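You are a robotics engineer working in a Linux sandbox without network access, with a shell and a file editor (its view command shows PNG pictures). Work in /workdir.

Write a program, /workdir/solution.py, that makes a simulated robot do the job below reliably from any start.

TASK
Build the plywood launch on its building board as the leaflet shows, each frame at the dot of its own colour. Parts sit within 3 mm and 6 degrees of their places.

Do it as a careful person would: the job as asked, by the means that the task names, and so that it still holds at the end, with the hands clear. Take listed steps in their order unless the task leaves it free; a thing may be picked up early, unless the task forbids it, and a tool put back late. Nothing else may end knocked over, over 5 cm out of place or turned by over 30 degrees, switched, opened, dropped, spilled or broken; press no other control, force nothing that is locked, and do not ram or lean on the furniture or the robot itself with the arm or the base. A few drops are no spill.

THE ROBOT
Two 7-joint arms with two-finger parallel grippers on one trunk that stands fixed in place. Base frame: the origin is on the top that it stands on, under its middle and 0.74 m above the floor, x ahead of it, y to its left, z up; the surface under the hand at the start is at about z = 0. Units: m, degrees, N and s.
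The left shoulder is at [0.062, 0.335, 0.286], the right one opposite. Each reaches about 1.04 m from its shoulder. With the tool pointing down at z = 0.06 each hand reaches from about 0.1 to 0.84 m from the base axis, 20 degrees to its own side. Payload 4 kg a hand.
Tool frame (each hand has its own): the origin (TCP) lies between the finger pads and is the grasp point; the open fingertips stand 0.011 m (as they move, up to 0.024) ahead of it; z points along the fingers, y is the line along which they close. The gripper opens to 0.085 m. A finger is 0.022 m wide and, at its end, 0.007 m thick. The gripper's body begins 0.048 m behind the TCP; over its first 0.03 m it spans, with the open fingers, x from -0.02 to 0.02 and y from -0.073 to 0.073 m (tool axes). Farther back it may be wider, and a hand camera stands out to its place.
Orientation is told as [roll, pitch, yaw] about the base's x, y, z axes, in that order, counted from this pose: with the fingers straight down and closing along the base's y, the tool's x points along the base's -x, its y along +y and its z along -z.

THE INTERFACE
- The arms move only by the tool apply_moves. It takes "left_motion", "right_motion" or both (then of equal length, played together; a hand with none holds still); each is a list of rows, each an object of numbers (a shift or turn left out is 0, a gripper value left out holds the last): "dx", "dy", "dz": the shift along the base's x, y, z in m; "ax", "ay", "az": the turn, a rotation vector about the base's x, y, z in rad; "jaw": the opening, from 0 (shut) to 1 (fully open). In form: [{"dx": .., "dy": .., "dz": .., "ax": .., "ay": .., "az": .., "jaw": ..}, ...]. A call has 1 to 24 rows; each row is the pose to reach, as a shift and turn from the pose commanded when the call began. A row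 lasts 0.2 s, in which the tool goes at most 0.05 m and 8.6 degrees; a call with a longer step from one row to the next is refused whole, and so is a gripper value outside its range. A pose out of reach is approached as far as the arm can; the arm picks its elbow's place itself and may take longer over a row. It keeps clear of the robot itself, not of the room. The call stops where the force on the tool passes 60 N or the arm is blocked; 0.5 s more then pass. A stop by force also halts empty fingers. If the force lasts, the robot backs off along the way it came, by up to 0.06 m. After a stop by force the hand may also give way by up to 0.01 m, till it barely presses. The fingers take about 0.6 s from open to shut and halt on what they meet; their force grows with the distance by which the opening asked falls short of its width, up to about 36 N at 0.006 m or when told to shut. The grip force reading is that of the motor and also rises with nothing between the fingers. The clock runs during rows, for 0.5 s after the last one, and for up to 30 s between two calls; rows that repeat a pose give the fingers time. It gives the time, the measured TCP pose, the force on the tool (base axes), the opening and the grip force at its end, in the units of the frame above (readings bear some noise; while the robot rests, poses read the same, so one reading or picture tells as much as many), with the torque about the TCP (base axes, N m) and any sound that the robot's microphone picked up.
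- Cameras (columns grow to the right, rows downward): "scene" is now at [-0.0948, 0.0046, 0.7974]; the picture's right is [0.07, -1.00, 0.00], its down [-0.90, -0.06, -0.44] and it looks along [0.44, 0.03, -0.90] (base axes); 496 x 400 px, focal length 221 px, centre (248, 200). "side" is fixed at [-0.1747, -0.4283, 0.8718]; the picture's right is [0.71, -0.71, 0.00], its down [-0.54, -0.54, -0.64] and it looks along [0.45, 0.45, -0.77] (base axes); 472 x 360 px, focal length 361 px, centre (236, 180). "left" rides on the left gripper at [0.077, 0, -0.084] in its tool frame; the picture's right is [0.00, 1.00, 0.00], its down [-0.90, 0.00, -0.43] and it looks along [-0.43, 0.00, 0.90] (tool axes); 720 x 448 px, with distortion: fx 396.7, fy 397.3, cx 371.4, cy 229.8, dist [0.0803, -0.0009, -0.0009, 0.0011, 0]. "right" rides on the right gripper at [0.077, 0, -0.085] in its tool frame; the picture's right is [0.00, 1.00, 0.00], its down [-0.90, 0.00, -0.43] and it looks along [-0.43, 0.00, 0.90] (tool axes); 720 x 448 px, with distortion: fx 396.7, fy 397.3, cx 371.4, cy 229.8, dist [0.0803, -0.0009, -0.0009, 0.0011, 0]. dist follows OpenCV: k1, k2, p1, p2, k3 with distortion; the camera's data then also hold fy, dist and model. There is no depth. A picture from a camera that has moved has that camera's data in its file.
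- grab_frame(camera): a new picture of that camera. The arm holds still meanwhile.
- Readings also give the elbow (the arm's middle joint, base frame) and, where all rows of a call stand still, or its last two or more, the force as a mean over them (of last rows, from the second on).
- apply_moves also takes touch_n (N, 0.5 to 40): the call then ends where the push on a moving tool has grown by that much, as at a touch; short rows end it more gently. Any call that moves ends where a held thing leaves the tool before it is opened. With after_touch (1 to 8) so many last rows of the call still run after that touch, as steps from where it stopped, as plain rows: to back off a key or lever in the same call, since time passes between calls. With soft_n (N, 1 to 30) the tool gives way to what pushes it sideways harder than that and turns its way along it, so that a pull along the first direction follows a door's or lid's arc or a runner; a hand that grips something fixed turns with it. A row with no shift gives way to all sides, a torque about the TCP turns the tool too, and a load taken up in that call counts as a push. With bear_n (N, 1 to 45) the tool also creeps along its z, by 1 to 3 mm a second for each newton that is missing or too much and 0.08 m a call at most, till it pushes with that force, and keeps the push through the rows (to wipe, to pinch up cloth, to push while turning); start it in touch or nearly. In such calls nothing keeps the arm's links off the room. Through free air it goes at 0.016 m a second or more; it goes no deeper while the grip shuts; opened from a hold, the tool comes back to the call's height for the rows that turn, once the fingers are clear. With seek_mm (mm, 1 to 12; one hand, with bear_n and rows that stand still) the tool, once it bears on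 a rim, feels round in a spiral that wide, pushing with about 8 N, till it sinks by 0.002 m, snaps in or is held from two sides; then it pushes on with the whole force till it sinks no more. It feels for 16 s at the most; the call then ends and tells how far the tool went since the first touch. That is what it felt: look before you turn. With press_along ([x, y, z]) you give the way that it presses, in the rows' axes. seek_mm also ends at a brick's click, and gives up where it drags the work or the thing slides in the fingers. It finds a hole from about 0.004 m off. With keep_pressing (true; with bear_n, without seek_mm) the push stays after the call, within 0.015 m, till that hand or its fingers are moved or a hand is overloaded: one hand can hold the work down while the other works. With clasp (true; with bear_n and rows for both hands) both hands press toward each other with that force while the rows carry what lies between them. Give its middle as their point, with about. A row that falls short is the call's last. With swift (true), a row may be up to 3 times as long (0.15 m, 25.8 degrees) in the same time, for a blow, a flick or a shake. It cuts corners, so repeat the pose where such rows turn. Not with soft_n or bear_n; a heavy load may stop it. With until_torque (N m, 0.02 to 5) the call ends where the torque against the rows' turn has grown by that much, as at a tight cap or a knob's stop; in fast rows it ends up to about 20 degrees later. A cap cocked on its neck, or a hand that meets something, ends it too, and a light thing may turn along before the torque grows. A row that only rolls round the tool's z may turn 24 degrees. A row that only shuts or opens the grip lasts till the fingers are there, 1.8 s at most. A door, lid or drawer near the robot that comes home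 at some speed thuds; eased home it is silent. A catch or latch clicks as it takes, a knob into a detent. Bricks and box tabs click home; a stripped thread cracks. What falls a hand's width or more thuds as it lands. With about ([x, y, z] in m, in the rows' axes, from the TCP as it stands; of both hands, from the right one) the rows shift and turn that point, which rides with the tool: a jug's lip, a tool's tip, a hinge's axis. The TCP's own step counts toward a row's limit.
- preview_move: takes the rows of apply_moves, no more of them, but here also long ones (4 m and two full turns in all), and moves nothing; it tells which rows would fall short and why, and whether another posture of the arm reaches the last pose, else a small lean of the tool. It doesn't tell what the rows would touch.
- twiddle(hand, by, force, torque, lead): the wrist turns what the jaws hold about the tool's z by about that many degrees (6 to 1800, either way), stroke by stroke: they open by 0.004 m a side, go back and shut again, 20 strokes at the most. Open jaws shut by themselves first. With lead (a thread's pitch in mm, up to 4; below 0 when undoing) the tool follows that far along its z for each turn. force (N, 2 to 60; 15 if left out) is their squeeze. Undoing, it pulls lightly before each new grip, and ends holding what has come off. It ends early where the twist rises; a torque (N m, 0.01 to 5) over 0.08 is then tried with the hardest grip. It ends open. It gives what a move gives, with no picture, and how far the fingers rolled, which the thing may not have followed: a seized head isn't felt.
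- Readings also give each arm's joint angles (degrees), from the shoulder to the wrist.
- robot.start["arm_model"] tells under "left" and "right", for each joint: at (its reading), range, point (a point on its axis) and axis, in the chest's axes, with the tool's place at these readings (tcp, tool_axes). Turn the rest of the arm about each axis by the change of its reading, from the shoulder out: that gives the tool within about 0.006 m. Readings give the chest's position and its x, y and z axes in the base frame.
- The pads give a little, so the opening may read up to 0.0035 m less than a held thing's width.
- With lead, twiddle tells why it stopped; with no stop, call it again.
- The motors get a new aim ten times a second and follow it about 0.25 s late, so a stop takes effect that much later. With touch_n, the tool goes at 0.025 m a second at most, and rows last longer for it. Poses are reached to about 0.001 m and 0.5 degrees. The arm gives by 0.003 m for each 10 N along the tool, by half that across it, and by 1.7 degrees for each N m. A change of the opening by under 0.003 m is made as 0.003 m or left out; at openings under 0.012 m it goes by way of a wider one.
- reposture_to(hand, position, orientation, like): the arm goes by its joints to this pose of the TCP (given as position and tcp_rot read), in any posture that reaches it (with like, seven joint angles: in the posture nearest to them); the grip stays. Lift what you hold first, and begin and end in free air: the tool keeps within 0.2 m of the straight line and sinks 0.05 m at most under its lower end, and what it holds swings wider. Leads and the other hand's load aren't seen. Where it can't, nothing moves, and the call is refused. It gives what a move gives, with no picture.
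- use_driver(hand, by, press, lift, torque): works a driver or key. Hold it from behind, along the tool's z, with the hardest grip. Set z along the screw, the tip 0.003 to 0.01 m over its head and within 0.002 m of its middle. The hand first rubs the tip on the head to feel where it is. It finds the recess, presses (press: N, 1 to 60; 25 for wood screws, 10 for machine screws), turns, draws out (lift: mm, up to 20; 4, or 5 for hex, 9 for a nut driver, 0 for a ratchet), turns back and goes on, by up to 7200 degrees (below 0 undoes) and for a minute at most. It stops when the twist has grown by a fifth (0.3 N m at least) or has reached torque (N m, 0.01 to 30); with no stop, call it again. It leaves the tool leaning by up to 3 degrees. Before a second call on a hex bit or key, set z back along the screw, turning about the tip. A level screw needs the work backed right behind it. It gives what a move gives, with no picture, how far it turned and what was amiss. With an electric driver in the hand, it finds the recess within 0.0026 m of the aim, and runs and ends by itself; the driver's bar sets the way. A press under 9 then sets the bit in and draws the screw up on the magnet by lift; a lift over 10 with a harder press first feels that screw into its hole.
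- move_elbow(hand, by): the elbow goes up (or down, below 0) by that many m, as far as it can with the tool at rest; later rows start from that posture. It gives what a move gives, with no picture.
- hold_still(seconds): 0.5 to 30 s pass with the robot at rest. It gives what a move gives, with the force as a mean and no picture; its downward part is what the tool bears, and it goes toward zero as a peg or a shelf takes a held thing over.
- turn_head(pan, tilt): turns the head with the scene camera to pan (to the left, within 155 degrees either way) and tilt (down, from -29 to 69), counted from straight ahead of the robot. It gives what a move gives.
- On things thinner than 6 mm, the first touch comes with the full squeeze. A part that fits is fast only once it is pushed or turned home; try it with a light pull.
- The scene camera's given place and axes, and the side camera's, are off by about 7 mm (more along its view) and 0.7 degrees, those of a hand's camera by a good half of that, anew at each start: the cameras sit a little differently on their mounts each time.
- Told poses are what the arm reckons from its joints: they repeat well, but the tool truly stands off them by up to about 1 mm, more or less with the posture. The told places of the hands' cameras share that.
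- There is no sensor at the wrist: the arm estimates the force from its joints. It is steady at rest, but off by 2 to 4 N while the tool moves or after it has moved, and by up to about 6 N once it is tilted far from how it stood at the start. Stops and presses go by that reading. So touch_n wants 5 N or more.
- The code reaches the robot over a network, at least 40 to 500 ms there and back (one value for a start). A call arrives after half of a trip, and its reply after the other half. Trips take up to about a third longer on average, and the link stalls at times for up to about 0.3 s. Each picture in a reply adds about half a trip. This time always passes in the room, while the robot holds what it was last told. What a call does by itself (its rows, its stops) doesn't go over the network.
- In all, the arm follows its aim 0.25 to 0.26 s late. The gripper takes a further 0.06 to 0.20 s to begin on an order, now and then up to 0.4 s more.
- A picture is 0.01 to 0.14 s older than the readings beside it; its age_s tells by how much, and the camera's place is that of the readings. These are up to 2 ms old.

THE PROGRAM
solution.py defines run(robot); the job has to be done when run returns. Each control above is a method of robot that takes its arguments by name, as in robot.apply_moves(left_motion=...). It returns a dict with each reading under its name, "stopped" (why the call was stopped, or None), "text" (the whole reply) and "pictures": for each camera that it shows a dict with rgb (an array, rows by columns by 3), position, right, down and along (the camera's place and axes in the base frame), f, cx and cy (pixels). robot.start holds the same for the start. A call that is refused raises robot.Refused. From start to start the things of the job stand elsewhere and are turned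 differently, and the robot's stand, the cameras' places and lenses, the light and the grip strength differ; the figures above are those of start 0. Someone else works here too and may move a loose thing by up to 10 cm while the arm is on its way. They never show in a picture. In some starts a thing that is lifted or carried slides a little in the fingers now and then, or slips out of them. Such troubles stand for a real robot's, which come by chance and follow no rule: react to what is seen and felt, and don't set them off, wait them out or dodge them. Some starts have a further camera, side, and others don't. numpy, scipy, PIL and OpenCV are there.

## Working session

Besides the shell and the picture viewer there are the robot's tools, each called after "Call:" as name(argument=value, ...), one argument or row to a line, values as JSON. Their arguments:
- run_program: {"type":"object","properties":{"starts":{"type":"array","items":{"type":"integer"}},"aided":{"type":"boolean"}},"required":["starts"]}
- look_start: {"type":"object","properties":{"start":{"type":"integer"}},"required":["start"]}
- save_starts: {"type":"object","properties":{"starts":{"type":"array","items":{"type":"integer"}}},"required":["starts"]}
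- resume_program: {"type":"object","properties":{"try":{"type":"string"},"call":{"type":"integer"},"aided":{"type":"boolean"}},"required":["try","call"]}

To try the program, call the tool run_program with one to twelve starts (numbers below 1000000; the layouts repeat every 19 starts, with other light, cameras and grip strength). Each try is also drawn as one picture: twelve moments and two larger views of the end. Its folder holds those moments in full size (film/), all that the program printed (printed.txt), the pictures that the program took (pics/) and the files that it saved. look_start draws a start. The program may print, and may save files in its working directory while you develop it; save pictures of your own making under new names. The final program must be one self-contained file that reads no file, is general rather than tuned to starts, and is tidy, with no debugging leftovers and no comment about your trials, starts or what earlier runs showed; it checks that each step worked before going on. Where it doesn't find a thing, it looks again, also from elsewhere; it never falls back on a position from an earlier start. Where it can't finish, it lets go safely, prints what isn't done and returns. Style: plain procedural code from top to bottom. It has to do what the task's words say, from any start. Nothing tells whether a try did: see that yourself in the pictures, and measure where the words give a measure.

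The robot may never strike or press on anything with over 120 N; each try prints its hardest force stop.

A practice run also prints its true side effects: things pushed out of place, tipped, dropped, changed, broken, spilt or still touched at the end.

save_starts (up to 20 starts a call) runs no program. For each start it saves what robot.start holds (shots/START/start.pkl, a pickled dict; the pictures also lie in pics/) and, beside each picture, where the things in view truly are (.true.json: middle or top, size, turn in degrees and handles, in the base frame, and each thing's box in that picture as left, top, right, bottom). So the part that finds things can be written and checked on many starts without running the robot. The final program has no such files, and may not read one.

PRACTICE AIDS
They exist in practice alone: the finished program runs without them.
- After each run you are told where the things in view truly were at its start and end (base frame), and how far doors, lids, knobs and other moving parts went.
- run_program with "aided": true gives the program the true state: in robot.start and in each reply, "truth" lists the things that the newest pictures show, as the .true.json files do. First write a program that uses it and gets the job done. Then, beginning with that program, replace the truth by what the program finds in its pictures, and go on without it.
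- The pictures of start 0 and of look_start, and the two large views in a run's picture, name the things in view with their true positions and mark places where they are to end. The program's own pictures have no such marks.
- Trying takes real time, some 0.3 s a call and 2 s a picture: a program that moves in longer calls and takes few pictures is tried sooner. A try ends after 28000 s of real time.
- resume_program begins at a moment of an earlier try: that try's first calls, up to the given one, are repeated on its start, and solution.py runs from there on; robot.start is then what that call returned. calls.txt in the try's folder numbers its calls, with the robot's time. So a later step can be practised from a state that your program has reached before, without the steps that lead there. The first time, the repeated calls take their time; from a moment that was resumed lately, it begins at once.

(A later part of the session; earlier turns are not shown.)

```bash
cd /workdir && cat p1_camera.py p2_shapes.py p2b_parts.py p3_fit.py
```

```text
import cv2
import numpy as np
from scipy.optimize import least_squares
from scipy.spatial.transform import Rotation

MM = 0.001
UP = np.array([0.0, 0.0, 1.0])


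# ---------------------------------------------------------------- poses (4 x 4 matrices)

def pose(position=(0, 0, 0), rotation=None):
    T = np.eye(4)
    T[:3, 3] = position
    if rotation is not None:
        T[:3, :3] = rotation
    return T


def shift(x=0.0, y=0.0, z=0.0):
    return pose((x, y, z))


def turn(axis, degrees):
    return pose(rotation=Rotation.from_euler(axis, degrees, degrees=True).as_matrix())


def nudge(six):
    """The pose of a shift (m) and a rotation vector (rad)."""
    return pose(six[:3], Rotation.from_rotvec(six[3:]).as_matrix())


def six_of(T):
    return np.r_[T[:3, 3], Rotation.from_matrix(T[:3, :3]).as_rotvec()]


def inv(T):
    return pose(-T[:3, :3].T @ T[:3, 3], T[:3, :3].T)


def carry(T, points):
    return np.asarray(points, float) @ T[:3, :3].T + T[:3, 3]


def unit(v):
    return v / (np.linalg.norm(v, axis=-1, keepdims=True) + 1e-12)


def heading(T):
    return np.degrees(np.arctan2(T[1, 0], T[0, 0]))


def difference(A, B):
    """Distance (m) and angle (degrees) between two poses."""
    six = six_of(inv(A) @ B)
    return np.linalg.norm(six[:3]), np.degrees(np.linalg.norm(six[3:]))


# ---------------------------------------------------------------- cameras

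def project(view, points):
    """Pixels of points in the base frame; what is behind or far beside the camera lands far outside."""
    c = carry(inv(view["pose"]), points)
    z = np.maximum(c[..., 2], 1e-4)
    x, y = np.clip(c[..., 0] / z, -2, 2), np.clip(c[..., 1] / z, -2, 2)
    k1, k2, p1, p2, k3 = view["dist"]
    r2 = np.minimum(x * x + y * y, 2.5)
    radial = 1 + r2 * (k1 + r2 * (k2 + r2 * k3))
    u = x * radial + 2 * p1 * x * y + p2 * (r2 + 2 * x * x)
    v = y * radial + p1 * (r2 + 2 * y * y) + 2 * p2 * x * y
    pixels = np.stack([u * view["K"][0, 0] + view["K"][0, 2], v * view["K"][1, 1] + view["K"][1, 2]], -1)
    pixels[c[..., 2] < 0.01] = -9999
    return pixels


def rays(view, pixels):
    flat = cv2.undistortPoints(np.asarray(pixels, float).reshape(-1, 1, 2), view["K"], view["dist"]).reshape(-1, 2)
    return np.c_[flat, np.ones(len(flat))] @ view["pose"][:3, :3].T


def at_height(view, pixels, z):
    d, eye = rays(view, pixels), view["pose"][:3, 3]
    return eye + d * ((z - eye[2]) / np.minimum(d[:, 2], -1e-6))[:, None]


def sample(image, pixels):
    shape = pixels.shape[:-1]
    grid = pixels.reshape(-1, shape[-1], 2).astype(np.float32)
    out = [cv2.remap(image, grid[i:i + 30000], None, cv2.INTER_LINEAR, borderMode=cv2.BORDER_REPLICATE)
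           for i in range(0, len(grid), 30000)]
    return np.concatenate(out).reshape(shape + image.shape[2:])


def in_picture(view, pixels, margin=0):
    h, w = view["rgb"].shape[:2]
    return ((pixels[..., 0] >= margin) & (pixels[..., 0] <= w - 1 - margin)
            & (pixels[..., 1] >= margin + 2) & (pixels[..., 1] <= h - 1 - margin))


# ---------------------------------------------------------------- shapes (sizes in mm)

def box(x0, x1, y0, y1):
    return [(x0, y0), (x1, y0), (x1, y1), (x0, y1)]


def ring(radius, x=0, y=0):
    return [(x + radius * np.cos(a), y + radius * np.sin(a)) for a in np.linspace(0, 2 * np.pi, 28, endpoint=False)]


def prism(loops, z0, z1, place=np.eye(4)):
    """Outlines (the first outside, the others holes) drawn out from z0 to z1. With z0 == z1 it is a print."""
    return {"loops": [np.array(loop, float) * MM for loop in loops], "z": (z0 * MM, z1 * MM), "place": place}


def along_x(loops, x0, x1):
    """A prism whose outline is given as (y, z)."""
    return prism(loops, x0, x1, turn("z", 90) @ turn("x", 90))


def along_y(loops, y0, y1):
    """A prism whose outline is given as (x, z)."""
    return prism(loops, -y1, -y0, turn("x", 90))


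def mirrored(half):
    """An outline that is the same on both sides of its second axis, from its half."""
    return half + [(-a, b) for a, b in reversed(half) if a]


def shape(prisms, step=1.5, unseen=()):
    """Solids, and points along their edges. The unseen prisms are solid but add no edges."""
    rows, solids = [], []

    def add_edge(a, b, place, left=np.zeros(3), right=np.zeros(3)):
        length = np.linalg.norm(b - a)
        count = max(1, int(round(length / (step * MM))))
        for t in (np.arange(count) + 0.5) / count:
            rows.append(np.r_[carry(place, a + t * (b - a)), (np.array([(b - a) / length, left, right]) @ place[:3, :3].T).ravel()])

    for item in prisms:
        z0, z1 = item["z"]
        for loop in item["loops"]:
            for before, here, after in zip(np.roll(loop, 1, 0), loop, np.roll(loop, -1, 0)):
                for z in {z0, z1}:
                    add_edge(np.r_[here, z], np.r_[after, z], item["place"])
                if z1 > z0:
                    sides = [np.cross(unit(np.r_[d, 0]), UP) for d in (here - before, after - here)]
                    add_edge(np.r_[here, z0], np.r_[here, z1], item["place"], *(sides if sides[0] @ sides[1] > 0.9 else []))
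    for item in list(prisms) + list(unseen):
        if item["z"][1] > item["z"][0]:
            solids.append({"into": inv(item["place"]), "z": item["z"], "from": np.concatenate(item["loops"]),
                           "to": np.concatenate([np.roll(loop, -1, 0) for loop in item["loops"]]),
                           "faces": [[carry(item["place"], np.c_[loop, np.full(len(loop), z)]) for loop in item["loops"]] for z in item["z"]]})
    rows = np.array(rows).reshape(-1, 12)
    return {"points": rows[:, :3], "tangents": rows[:, 3:6], "sides": (rows[:, 6:9], rows[:, 9:]), "solids": solids}


def within(solid, flat):
    a, b = solid["from"], solid["to"]
    x, y = flat[:, :1], flat[:, 1:2]
    spans = (a[:, 1] > y) != (b[:, 1] > y)
    slope = (b[:, 0] - a[:, 0]) / np.where(a[:, 1] == b[:, 1], 1, b[:, 1] - a[:, 1])
    return (spans & (x < a[:, 0] + (y - a[:, 1]) * slope)).sum(1) % 2 == 1


def hidden(eye, points, things):
    """Which of the points lie, seen from the eye, behind any of the things, given as (shape, pose)."""
    def side(p, q, r):
        return (q[..., 0] - p[..., 0]) * (r[..., 1] - p[..., 1]) > (q[..., 1] - p[..., 1]) * (r[..., 0] - p[..., 0])

    out = np.zeros(len(points), bool)
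    points = points + 0.5 * MM * unit(eye - points)
    for model, T in things:
        for solid in model["solids"]:
            into = solid["into"] @ inv(T)
            e = carry(into, eye)
            d = carry(into, points) - e
            ends = (np.array(solid["z"]) - e[2]) / np.where(abs(d[:, 2:]) < 1e-9, 1e-9, d[:, 2:])
            t0, t1 = np.maximum(ends.min(1), 0), np.minimum(ends.max(1), 1)
            p, q = e[:2] + t0[:, None] * d[:, :2], e[:2] + t1[:, None] * d[:, :2]
            a, b = solid["from"], solid["to"]
            near = np.flatnonzero(~out & (t0 < t1) & (np.maximum(p, q) > a.min(0)).all(1) & (np.minimum(p, q) < a.max(0)).all(1))
            if len(near):
                p, q = p[near, None], q[near, None]
                crosses = (side(p, q, a) != side(p, q, b)) & (side(a, b, p) != side(a, b, q))
                out[near] = crosses.any(1) | within(solid, p[:, 0])
    return out


def paint(mask, solids, to_pixels):
    """Fills the outlines of solids in a mask."""
    for solid in solids:
        lower, upper = [[np.round(to_pixels(loop) * 8).astype(np.int32) for loop in face] for face in solid["faces"]]
        if min(loop.min() for loop in lower + upper) > -9999 * 8:
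            for face in (lower, upper):
                cv2.fillPoly(mask, face, 1, shift=3)
            for a, b in zip(lower, upper):
                for side in np.stack([a, b, np.roll(b, 1, 0), np.roll(a, 1, 0)], 1):
                    cv2.fillConvexPoly(mask, side, 1, shift=3)
    return mask


def silhouette(view, things):
    mask = np.zeros(view["rgb"].shape[:2], np.uint8)
    for model, T in things:
        paint(mask, model["solids"], lambda points: project(view, carry(T, points)))
    return mask


def grown(mask, pixels):
    return cv2.dilate(mask, cv2.getStructuringElement(cv2.MORPH_ELLIPSE, (2 * pixels + 1,) * 2))


# ---------------------------------------------------------------- the kit
# The boat's frame: x to the bow from the red station, y to port, z up from the bench.
# A part's own frame lies the same way, with its origin under its middle.

STATIONS = {"red": 0, "orange": 50, "yellow": 100, "green": 150, "blue": 200, "purple": 247}


def board_shape():
    items = [prism([box(-39.7, 309.7, -64.8, 64.8)], 0, 12)]
    items += [prism([ring(9.8, x, -51.35)], 12.05, 12.05) for x in STATIONS.values()]
    items += [prism([box(x - 0.87, x + 0.87, -39.1, 57.2)], 12.05, 12.05) for x in STATIONS.values()]
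    for x in (25, 175, 224):
        for s in (1, -1):
            items.append(along_x([[(s * 2.2, 12), (s * 10.2, 12), (s * 10.2, 27), (s * 3.7, 27), (s * 2.2, 25.5)]], x - 10, x + 10))
    items.append(along_y([[(-15.4, 12), (-15.4, 25.5), (-16.9, 27), (-23.4, 27), (-23.4, 12)]], -10, 10))
    items.append(along_y([[(260.6, 12), (275, 12), (275, 24), (266.5, 24)]], -10, 10))
    return shape(items, 2.5)


def keel_shape():
    top = []
    for x in reversed(STATIONS.values()):
        top += [(x + 4.2, 36), (x + 2.2, 34), (x + 2.2, 18), (x - 2.2, 18), (x - 2.2, 34), (x - 4.2, 36)]
    outline = [(-15, 0), (260, 0), (291, 62), (269, 62), (257, 36)] + top + [(-15, 36)]
    return shape([along_y([[(x - 138, z) for x, z in outline]], -2, 2)])


def frame_shape(colour):
    w = {"red": 35, "orange": 42.5, "yellow": 49, "green": 46, "blue": 38.5, "purple": 23}[colour]
    half = [(0, 18), (2.2, 18), (2.2, 2), (4.2, 0), (0.55 * w, 0), (0.85 * w, 18), (w, 49), (w, 62)]
    if colour != "purple":
        half += [(25.7, 62), (24.2, 60.5), (24.2, 52), (19.8, 52), (19.8, 60.5), (18.3, 62)]
    if colour not in ("orange", "blue"):
        half += [(8, 62), (8, 67.5), (6.5, 69)]
    return shape([along_x([mirrored(half)], -2, 2)] + [along_x([ring(10, 0, 43)], x, x) for x in (-2.05, 2.05)])


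def deck_shape(edge, middle, slots, extras):
    outline = [(x - middle, y) for x, y in edge] + [(x - middle, -y) for x, y in reversed(edge)]
    return shape([prism([outline] + [box(x - middle - 2.8, x - middle + 2.8, -8.6, 8.6) for x in slots], 0, 4)] + extras)


def wheelhouse_shape():
    items = [prism([box(-25, 25, -22, 22), box(-22, 22, -19, 19)], 0, 44)]
    items += [along_x([box(y - 5.6, y + 5.6, 24.5, 38)], 25.05, 25.05) for y in (-13.5, 0, 13.5)]
    items += [along_y([box(x - 6, x + 6, z, 38)], y, y) for y in (-22.05, 22.05) for x, z in ((15, 24.5), (0, 24.5), (-15, 3.5))]
    return shape(items)


def keel_rack_shape():
    return shape([prism([box(-110, 110, -60, 60)], 0, 4)]
                 + [prism([box(x - 8, x + 8, y + s * 2.8, y + s * 6.6)], 4, 22) for x in (-80, 80) for y in (-45, 0, 45) for s in (1, -1)], 2.5)


def frame_rack_shape():
    return shape([prism([box(-74, 74, -94.5, 94.5)], 0, 4)]
                 + [prism([box(x + s * 3.5, x + s * 6.7, y - 22, y + 22)], 4, 14) for x in (-52.5, 0, 52.5) for y in (-65, 65) for s in (1, -1)], 2.5)


SHAPES = {
    "board": board_shape(),
    "keel rack": keel_rack_shape(),
    "frame rack": frame_rack_shape(),
    "mast stand": shape([prism([ring(14)], 0, 4), prism([ring(7)], 4, 22)]),
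    "keel": keel_shape(),
    **{colour + " frame": frame_shape(colour) for colour in STATIONS},
    "saddle": shape([along_x([mirrored([(0, 16), (2.3, 16), (2.3, 2), (4.3, 0), (11.9, 0), (11.9, 22)])], -19.9, 19.9)]),
    "stringer": shape([along_y([mirrored([(103, 5), (105.5, 0), (113, 0), (113, 15)])], -2, 2)]),
    "aft deck": deck_shape([(-15, 35), (0, 37.5), (50, 45.6), (100, 52), (124, 52)], 54.5, (0, 100),
                           [prism([box(-12.4, 33.4, -15.9, 15.9)], 4, 17), prism([ring(6, 10.5)], 17, 31.5),
                            prism([ring(2.5, -39.5, 24)], 4, 15.3), prism([ring(2.5, -39.5, -24)], 4, 15.3)]),
    "fore deck": deck_shape([(126, 52), (150, 50.2), (200, 42.7), (247, 27.2), (293.3, 3)], 209.5, (150, 247),
                            [prism([box(-39.5, 2.5, -18.1, 18.1)], 4, 17)]),
    "wheelhouse": wheelhouse_shape(),
    "roof": shape([prism([box(-28.5, 28.5, -25.5, 25.5)], 6, 10), prism([box(-21.5, 21.5, -18.5, 18.5)], 0, 6),
                   prism([ring(7.8), ring(3.3)], 10, 23.5)]),
    "funnel": shape([prism([ring(12), ring(6.4)], 0, 41.7), prism([ring(12)], 30, 30)]),
    "bollard": shape([prism([ring(7)], 12, 15), prism([ring(6)], 0, 12)], 1),
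    "mast": shape([prism([ring(4.5)], 70, 77), prism([ring(3)], 0, 70)], 1),
}


# ---------------------------------------------------------------- the hand

TOOL_DOWN = pose(rotation=np.diag([-1.0, 1.0, -1.0]))
CAMERA_MOUNT = pose((0.077, 0, -0.0845), np.array([[0, -0.90183, -0.43209], [1, 0, 0], [0, -0.43209, 0.90183]]))
FULL_OPENING = 0.085


def fingertip(opening):
    """How far the fingertips stand ahead of the TCP."""
    return np.sqrt(0.05715 ** 2 - (opening / 2 - 0.006) ** 2) - 0.033


def hand_boxes(opening):
    """The hand as boxes (x0, x1, y0, y1, z0, z1) in the tool's frame, in mm; those that its camera can see come first."""
    y, tip = opening / 2 / MM, fingertip(opening) / MM
    finger = [(-11, 11, y, y + 7, tip - 38, tip), (-11, 11, y, y + 13, tip - 40, tip - 6),
              (-14, 14, y, y + 30, tip - 58, tip - 39), (-19.5, 19.5, y - 1, y + 13, -70, tip - 48),
              (-14, 14, y + 13, 60 + y / 3, -80, tip - 56)]
    return np.array(finger + [(a, b, -d, -c, e, f) for a, b, c, d, e, f in finger]
                    + [(-20, 20, -42, 42, -100, -48), (-38, 38, -38, 38, -170, -96), (-56, -32, -20, 20, -124, -81),
                       (38, 98, -22, 22, -130, -81), (30, 80, -46, 46, -175, -128)])


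def hand_shape(opening):
    return shape([], unseen=[prism([box(a - 1, b + 1, c - 0.3, d + 0.3)], e, f + 1) for a, b, c, d, e, f in hand_boxes(opening)[:10]])


def hand_corners(opening):
    return np.array([(x, y, z) for b in hand_boxes(opening) for x in b[:2] for y in b[2:4] for z in b[4:]]) * MM


# ---------------------------------------------------------------- fitting shapes to the edges in pictures

def edges_in_view(view, model, T, screens):
    """The numbers of a shape's edge points that the view shows, their pixels and the directions across them."""
    eye = view["pose"][:3, 3]
    points = carry(T, model["points"])
    sight = carry(inv(T), eye) - model["points"]
    outline = (model["sides"][0] * sight).sum(1) * (model["sides"][1] * sight).sum(1) <= 0
    pixels = project(view, points)
    along = project(view, carry(T, model["points"] + MM * model["tangents"])) - pixels
    seen = np.flatnonzero(outline & in_picture(view, pixels, 5) & (np.linalg.norm(along, axis=1) * np.linalg.norm(sight, axis=1) > 0.2 * MM * view["K"][0, 0]))
    seen = seen[~hidden(eye, points[seen], [(model, T)] + view["screens"] + list(screens))]
    return seen, pixels[seen], unit(along[seen])[:, ::-1] * [1, -1]


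def edge_strength(view, pixels, across, offsets):
    """How strong an edge, lying as expected, is at each offset across each pixel."""
    if "slopes" not in view:
        smooth = cv2.GaussianBlur(np.sqrt(view["rgb"].astype(np.float32) + 8) * 20, (0, 0), 0.7)
        view["slopes"] = [cv2.Scharr(smooth, -1, dx, 1 - dx, scale=1 / 32) for dx in (1, 0)]
    along = across[:, ::-1] * [1, -1]
    line = pixels[:, None] + offsets[:, None] * across[:, None]
    gx, gy = [sum(sample(slope, line + k * along[:, None]) for k in (-1.5, 0, 1.5)) / 3 for slope in view["slopes"]]
    normal = np.linalg.norm(gx * across[:, :1, None] + gy * across[:, 1:, None], axis=2)
    askew = np.linalg.norm(gx * along[:, :1, None] + gy * along[:, 1:, None], axis=2)
    return np.maximum(normal - askew, 0)


def linearise(shots, x, offsets, screens, most):
    """Edge strengths across all seen points, and how far (pixels) each point moves across its edge with each unknown."""
    strengths, rates = [np.zeros((0, len(offsets)))], [np.zeros((0, len(x)))]
    for view, model, place in shots:
        seen, pixels, across = edges_in_view(view, model, place(x), screens)
        keep = np.unique(np.linspace(0, len(seen) - 1, min(len(seen), most)).astype(int))
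        if len(keep):
            points, pixels, across = model["points"][seen[keep]], pixels[keep], across[keep]
            strengths.append(edge_strength(view, pixels, across, offsets))
            rates.append(np.stack([((project(view, carry(place(x + d), points)) - pixels) * across).sum(1) / 1e-5
                                   for d in 1e-5 * np.eye(len(x))], 1))
    return np.concatenate(strengths), np.concatenate(rates)


def search(shots, x, ranges, screens):
    """The best values of the unknowns on a grid that reaches so far about x."""
    offsets = np.arange(-80.0, 81.0)
    strength, rates = linearise(shots, x, offsets, screens, 500 // len(shots))
    if len(rates) < 10:
        return x
    sweeps = np.percentile(abs(rates), 85, axis=0) * ranges
    step = 1.0
    while np.prod(2 * np.ceil(sweeps / step) + 1) > 30000:
        step *= 1.15
    axes = [np.linspace(-r, r, 2 * int(n) + 1) if n else [0.0] for r, n in zip(ranges, np.ceil(sweeps / step))]
    grid = np.stack(np.meshgrid(*axes), -1).reshape(-1, len(x))
    merit = cv2.dilate((strength / (strength + 6)).astype(np.float32), np.ones((1, 2 * int(step / 2) + 1)))
    merit = cv2.GaussianBlur(merit, (7, 1), 0.4 * step)
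    merit[:, [0, -1]] = 0
    total = np.zeros(len(grid))
    for row, rate in zip(merit, rates):
        total += row[np.clip(grid @ rate + 80.5, 0, 160).astype(int)]
    return x + grid[np.argmax(total * (1 - 0.03 * ((grid / np.maximum(ranges, 1e-9)) ** 2).sum(1)))]


def fit(shots, spreads, ranges=None, screens=(), x=None):
    """Finds the unknowns x that lay shapes on their edges. A shot is (view, shape, function from x to the shape's pose).

    Returns x, the share of the seen edge points that lie on an edge, and their number."""
    spreads = np.array(spreads, float)
    x = np.zeros(len(spreads)) if x is None else x
    if ranges is not None:
        for part in (1, 0.3):
            x = search(shots, x, np.array(ranges, float) * part, screens)
    offsets = np.arange(-4, 4.01, 0.25)
    for reach in (2.0, 1.3, 1.0, 0.8):
        strength, rates = linearise(shots, x, offsets, screens, 700)
        if len(rates) < 10:
            return x, 0.0, len(rates)
        strength = cv2.GaussianBlur(strength, (7, 1), 1.3)
        peak = (strength[:, 1:-1] >= strength[:, :-2]) & (strength[:, 1:-1] > strength[:, 2:])
        best = 1 + np.argmax(peak * np.sqrt(strength[:, 1:-1]) * np.exp(-0.5 * (offsets[1:-1] / reach) ** 2), 1)
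        a, b, c = [strength[np.arange(len(best)), best + k] for k in (-1, 0, 1)]
        found = offsets[best] + 0.25 * np.clip((a - c) / np.minimum(2 * (a - 2 * b + c), -1e-6), -0.5, 0.5)
        trust = peak.any(1) * b ** 2 / (b ** 2 + 16)
        step = np.zeros(len(x))
        for _ in range(6):
            weight = trust / (1 + ((found - rates @ step) / (0.6 * reach)) ** 2)
            step = np.linalg.solve(rates.T @ (rates * weight[:, None]) + np.diag(spreads ** -2.0),
                                   rates.T @ (weight * found) - x / spreads ** 2)
        x = x + step
    return x, float(np.mean((abs(found - rates @ step) < 1.0) & (trust > 0.3))), len(rates)
```

```bash
cd /workdir && cat p4_arm.py
```

```text
# ---------------------------------------------------------------- what the program knows as it goes

HANDS = ("left", "right")
cell = {"robot": None, "reading": None, "board": None, "mount": {}, "mat": {}, "held": {}, "things": {}, "fixtures": []}


class Trouble(Exception):
    """A step that didn't work out."""


def other(hand):
    return HANDS[1 - HANDS.index(hand)]


def tool_pose(hand):
    reading = cell["reading"]
    rotation = Rotation.from_euler("xyz", reading[hand + "_tcp_rot"], degrees=True).as_matrix()
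    return pose(reading[hand + "_position"], rotation) @ TOOL_DOWN


def joints(hand):
    return np.array(cell["reading"][hand + "_joint angles"], float)


def opening(hand):
    return float(np.clip(cell["reading"][hand + "_opening"], 0, FULL_OPENING))


# ---------------------------------------------------------------- the arms' kinematics

def arm_chain(hand, angles):
    """For rows of joint angles: a point on each joint's axis, the axes, and the tool's pose."""
    start = cell["robot"].start
    model = start["arm_model"][hand]
    turns = np.radians(angles - model["at"])
    R = np.tile(np.array(start["chest axes"], float).T, (len(angles), 1, 1))
    p = np.tile(np.array(start["chest position"], float), (len(angles), 1))
    points, axes = [], []
    for k, (point, axis) in enumerate(zip(np.array(model["point"]), unit(np.array(model["axis"])))):
        points.append(R @ point + p)
        axes.append(R @ axis)
        R = R @ Rotation.from_rotvec(turns[:, k, None] * axis).as_matrix()
        p = points[-1] - R @ point
    tools = np.tile(np.eye(4), (len(angles), 1, 1))
    tools[:, :3, :3] = R @ np.array(model["tool_axes"]).T
    tools[:, :3, 3] = R @ np.array(model["tcp"]) + p
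    return np.stack(points, 1), np.stack(axes, 1), tools


def reach(hand, angles, goal, rounds=12):
    """From each row of joint angles, the least change that brings the tool to the goal; and whether it got there."""
    angles = np.array(angles, float)
    for _ in range(rounds):
        points, axes, tools = arm_chain(hand, angles)
        miss = np.c_[goal[:3, 3] - tools[:, :3, 3],
                     0.3 * Rotation.from_matrix(goal[:3, :3] @ tools[:, :3, :3].transpose(0, 2, 1)).as_rotvec()]
        there = np.linalg.norm(miss, axis=1) < 0.3 * MM
        if there.all():
            break
        J = np.concatenate([np.cross(axes, tools[:, None, :3, 3] - points), 0.3 * axes], 2)
        step = (J @ np.linalg.solve(J.transpose(0, 2, 1) @ J + 1e-4 * np.eye(6), miss[..., None]))[..., 0]
        angles += np.degrees(step / np.maximum(1, abs(step).max(1, keepdims=True) / 0.6))
    return angles, there


def joint_room(hand, angles):
    """Degrees to spare at the tightest joint; the joints that turn about the links count less."""
    limits = np.array(cell["robot"].start["arm_model"][hand]["range"])
    return (np.minimum(angles - limits[:, 0], limits[:, 1] - angles) * [0.4, 1, 0.4, 2, 0.4, 1, 0.4]).min(1)


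def arm_balls(points):
    """Middles and radii of balls that cover the arm from the shoulder to the wrist's last joint."""
    links = [(1, 3, (0, 0.25, 0.5, 0.75)), (3, 5, (0, 0.25, 0.5, 0.75)), (5, 6, (0, 0.35, 0.7, 1))]
    middles = [points[:, a] + t * (points[:, b] - points[:, a]) for a, b, steps in links for t in steps]
    return np.stack(middles, 1), np.array([65, 55, 50, 55, 70, 50, 45, 45, 60, 45, 42, 42]) * MM


# ---------------------------------------------------------------- the room

def to_segment(points, a, b):
    a, b = np.array(a, float), np.array(b, float)
    t = np.clip((points - a) @ (b - a) / ((b - a) @ (b - a)), 0, 1)
    return np.linalg.norm(points - a - t[..., None] * (b - a), axis=-1)


def to_box(points, low, high):
    beyond = np.maximum(low - points, points - high)
    return np.linalg.norm(np.maximum(beyond, 0), axis=-1) + np.minimum(beyond.max(-1), 0)


def to_furniture(points):
    """Distance to the two walls and the two leaflets, which stand fixed behind the building board."""
    x, y, z = np.moveaxis(carry(inv(cell["board"]), points), -1, 0)
    beside = np.minimum(abs(x - 0.082), abs(x - 0.822)) - 0.222
    before = np.maximum(0.843 * (0.287 - y) + 0.538 * z, z - 0.265)
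    leaflets = np.where((beside > 0) & (before > 0), np.hypot(beside, before), np.maximum(beside, before))
    return np.minimum(leaflets, np.minimum(x + 0.44, 0.505 - y))


def to_column(points, hand):
    foot = arm_chain(hand, joints(hand)[None])[0][0, 0]
    return np.minimum(to_segment(points, (*foot[:2], 0), (*foot[:2], 0.2)) - 0.048,
                      np.linalg.norm(points - (*foot[:2], 0.286), axis=-1) - 0.068)


def to_robot(points, hand):
    """Distance to the head's post and to the other arm."""
    post = np.minimum(to_segment(points, (-0.01, 0, 0.09), (-0.12, 0, 0.8)) - 0.03,
                      to_box(points, np.array([-0.07, -0.045, 0]), np.array([0.07, 0.045, 0.095])))
    places, _, tools = arm_chain(other(hand), joints(other(hand))[None])
    middles, radii = arm_balls(places)
    middles = np.r_[middles[0], carry(tools[0], [(0, 0, -0.03), (0.03, 0, -0.1)])]
    arm = (np.linalg.norm(points[..., None, :] - middles, axis=-1) - np.r_[radii, 0.07, 0.08]).min(-1)
    return np.minimum(np.minimum(post, arm), to_column(points, other(hand)))


def arm_room(hand, angles, load):
    """For rows of joint angles, the room (m) about the arm and about the points that ride with the tool."""
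    points, _, tools = arm_chain(hand, angles)
    middles, radii = arm_balls(points)
    arm = np.minimum(np.minimum(to_furniture(middles), to_robot(middles, hand)), middles[..., 2] - 0.09)
    arm[:, 6:] = np.minimum(arm[:, 6:], to_column(middles[:, 6:], hand))
    riders = load @ tools[:, :3, :3].transpose(0, 2, 1) + tools[:, None, :3, 3]
    about = np.minimum(np.minimum(to_furniture(riders), to_robot(riders, hand)), to_column(riders, hand))
    return np.minimum((arm - radii)[:, 1:].min(1), about.min(1))


def best_posture(hand, goals, load):
    """Joint angles at the first of the goals from which the arm goes best along all of them, and their cost."""
    shoulder = arm_chain(hand, joints(hand)[None])[0][0, 1]
    side = 1 if hand == "left" else -1
    to_wrist = carry(goals[0], (0, 0, -0.31)) - shoulder
    bearing = np.degrees(np.arctan2(to_wrist[1], to_wrist[0]))
    last = side * (heading(goals[0] @ TOOL_DOWN) - bearing)
    seeds = [(-side * bearing + k * swing, 15 + 0.4 * abs(swing), swing, 105, 0, 60, 180 - last)
             for swing in (-75, -50, -25, -10, 0, 10, 25, 50, 75) for k in (0.4, 0.9)]
    angles, good = reach(hand, seeds, goals[0], 16)
    first = angles = (angles[good] + 180) % 360 - 180
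    cost = np.zeros(len(first))
    for goal in goals:
        if not len(first):
            break
        angles, there = reach(hand, angles, goal)
        spare, room = joint_room(hand, angles), arm_room(hand, angles, load)
        elbow = arm_chain(hand, angles)[0][:, 3, 2]
        cost = np.maximum(cost, 0.1 * np.maximum(15 - spare, 0) + 60 * np.maximum(0.04 - room, 0) + 3 * (0.71 - elbow)
                          + 0.003 * abs(angles[:, 2]))
        good = there & (spare > 4) & (room > 0.006)
        first, angles, cost = first[good], angles[good], cost[good]
    return (first[np.argmin(cost)], cost.min()) if len(first) else (None, np.inf)


# ---------------------------------------------------------------- things on the bench

def obstacles(without=None):
    """All that stands on the bench, as (shape, pose)."""
    return cell["fixtures"] + [(SHAPES[thing["kind"]], thing["pose"]) for thing in cell["things"].values()
                               if thing["pose"] is not None and thing is not without]


def cloud(things):
    return np.concatenate([carry(T, model["points"]) for model, T in things] + [np.zeros((0, 3))])


def skyline():
    """A function that gives the height of the highest thing within about 3 cm of points."""
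    def index(points):
        return tuple(np.moveaxis(np.clip((points[..., :2] + 1) / 0.01, 0, 199).astype(int), -1, 0))

    points = cloud(obstacles())
    heights = np.full((200, 200), 0.05 if cell.get("surveyed") else 0.11, np.float32)
    np.maximum.at(heights, index(points), points[:, 2])
    heights = cv2.dilate(heights, np.ones((7, 7)))
    return lambda places: heights[index(places)]


def hand_room(tool, width, points):
    """The distance from the hand at this pose and opening to the nearest of the points."""
    local = carry(inv(tool), points)
    local = local[(abs(local[:, :2]) < 0.12).all(1)]
    boxes = hand_boxes(width) * MM
    return min([to_box(local, b[0::2], b[1::2]).min(initial=0.05) for b in boxes])


def load_of(hand):
    """Points of the hand and of what it holds, in the tool's frame."""
    points = hand_corners(opening(hand))
    if hand in cell["held"]:
        thing = cell["held"][hand]
        own = SHAPES[thing["kind"]]["points"]
        points = np.r_[points, carry(thing["in hand"], own[::max(1, len(own) // 60)])]
    return points


# ---------------------------------------------------------------- moving

def send(command, **arguments):
    try:
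        cell["reading"] = getattr(cell["robot"], command)(**arguments)
    except cell["robot"].Refused as refusal:
        raise Trouble(f"{command} was refused: {refusal}") from None
    return cell["reading"]


def rows_to(hand, goal, step):
    now = tool_pose(hand)
    way = np.r_[goal[:3, 3] - now[:3, 3], Rotation.from_matrix(goal[:3, :3] @ now[:3, :3].T).as_rotvec()]
    count = int(np.ceil(max(min(np.linalg.norm(way[:3]) / step, 24), np.linalg.norm(way[3:]) / 0.12, 1)))
    return [dict(zip(("dx", "dy", "dz", "ax", "ay", "az"), (way * k / count).tolist())) for k in range(1, count + 1)]


def move(hand, goal, step=0.03, **options):
    """A short, straight move of the tool."""
    return send("apply_moves", **{hand + "_motion": rows_to(hand, goal, step)}, **options)


def move_freely(hand, goal, step=0.03):
    stopped = move(hand, goal, step)["stopped"]
    distance, angle = difference(tool_pose(hand), goal)
    if stopped or distance > 0.004 or angle > 2:
        raise Trouble(f"the {hand} hand didn't get there ({stopped or 'out of reach'})")


def set_opening(hand, width):
    send("apply_moves", **{hand + "_motion": [{"jaw": float(np.clip(width / FULL_OPENING, 0, 1))}] * 2})


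def way_is_clear(hand, start, end, load, heights):
    """Whether the arm can go straight by its joints between two postures."""
    angles = np.linspace(start, end, max(3, int(abs(end - start).max() / 4)))
    tools = arm_chain(hand, angles)[2]
    riders = load @ tools[:, :3, :3].transpose(0, 2, 1) + tools[:, None, :3, 3]
    room, tcp = arm_room(hand, angles, load), tools[:, :3, 3]
    return (room.min() > min(0.02, room[0] - 0.002, room[-1] - 0.002) and (riders[..., 2] - heights(riders)).min() > 0.018
            and to_segment(tcp, tcp[0], tcp[-1] + 1e-6).max() < 0.16 and tcp[:, 2].min() > min(tcp[[0, -1], 2]) - 0.04)


def reposture(hand, goal, angles):
    rotation = Rotation.from_matrix(goal[:3, :3] @ TOOL_DOWN[:3, :3]).as_euler("xyz", degrees=True)
    stopped = send("reposture_to", hand=hand, position=goal[:3, 3].tolist(), orientation=rotation.tolist(), like=angles.tolist())["stopped"]
    if stopped:
        raise Trouble(f"the {hand} arm was stopped on its way ({stopped})")


def raised(T, height):
    return shift(z=max(0, height - T[2, 3])) @ T


def travel(hand, goal, angles=None):
    """Takes the tool up, over everything on the bench, and down to the goal."""
    load, heights = load_of(hand), skyline()
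    if angles is None:
        angles = best_posture(hand, [goal], load)[0]
    if angles is None:
        raise Trouble(f"the {hand} arm has no posture for the place")
    here = tool_pose(hand)
    for detour in (False, True):
        for height in (0, 0.11, 0.14, 0.17, 0.2, 0.24, 0.28, 0.33):
            stops = [raised(here, height), raised(goal, height)]
            ends = [reach(hand, [q], T) for q, T in zip((joints(hand), angles), stops)]
            if not all(there[0] and joint_room(hand, q)[0] > 1 for q, there in ends):
                continue
            way = [q[0] for q, _ in ends]
            ways = [way]
            if detour:
                middle = (way[0] + way[1]) / 2
                ways = [[way[0], np.r_[middle[0] + swing, lean, 0, bend, 0, 180 - lean - bend, middle[6]], way[1]]
                        for swing in (0, 20, -20) for lean, bend in ((5, 120), (15, 105), (0, 105), (30, 85))]
            for way in ways:
                if all(way_is_clear(hand, a, b, load, heights) for a, b in zip(way, way[1:])):
                    if stops[0][2, 3] > here[2, 3] + 0.003:
                        move_freely(hand, stops[0])
                    if detour:
                        reposture(hand, arm_chain(hand, way[1][None])[2][0], way[1])
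                    reposture(hand, stops[1], way[-1])
                    if stops[1][2, 3] > goal[2, 3] + 0.003:
                        move_freely(hand, goal)
                    return
    raise Trouble(f"the {hand} arm has no clear way")


def upright(position, yaw, lean=0):
    """The tool pointing down; a lean above 0 tips the fingers toward the camera's side."""
    return pose(position) @ turn("z", yaw) @ turn("y", lean) @ TOOL_DOWN


def park(hand):
    """Takes the hand up and aside, out of the other arm's way."""
    if hand == "left":
        goal = upright((0.33, cell["board"][1, 3] + 0.28, 0.3), 180)
    else:
        goal = upright((0.27, -0.6, 0.3), 130)
    if difference(tool_pose(hand), goal)[0] > 0.02:
        travel(hand, goal)
```

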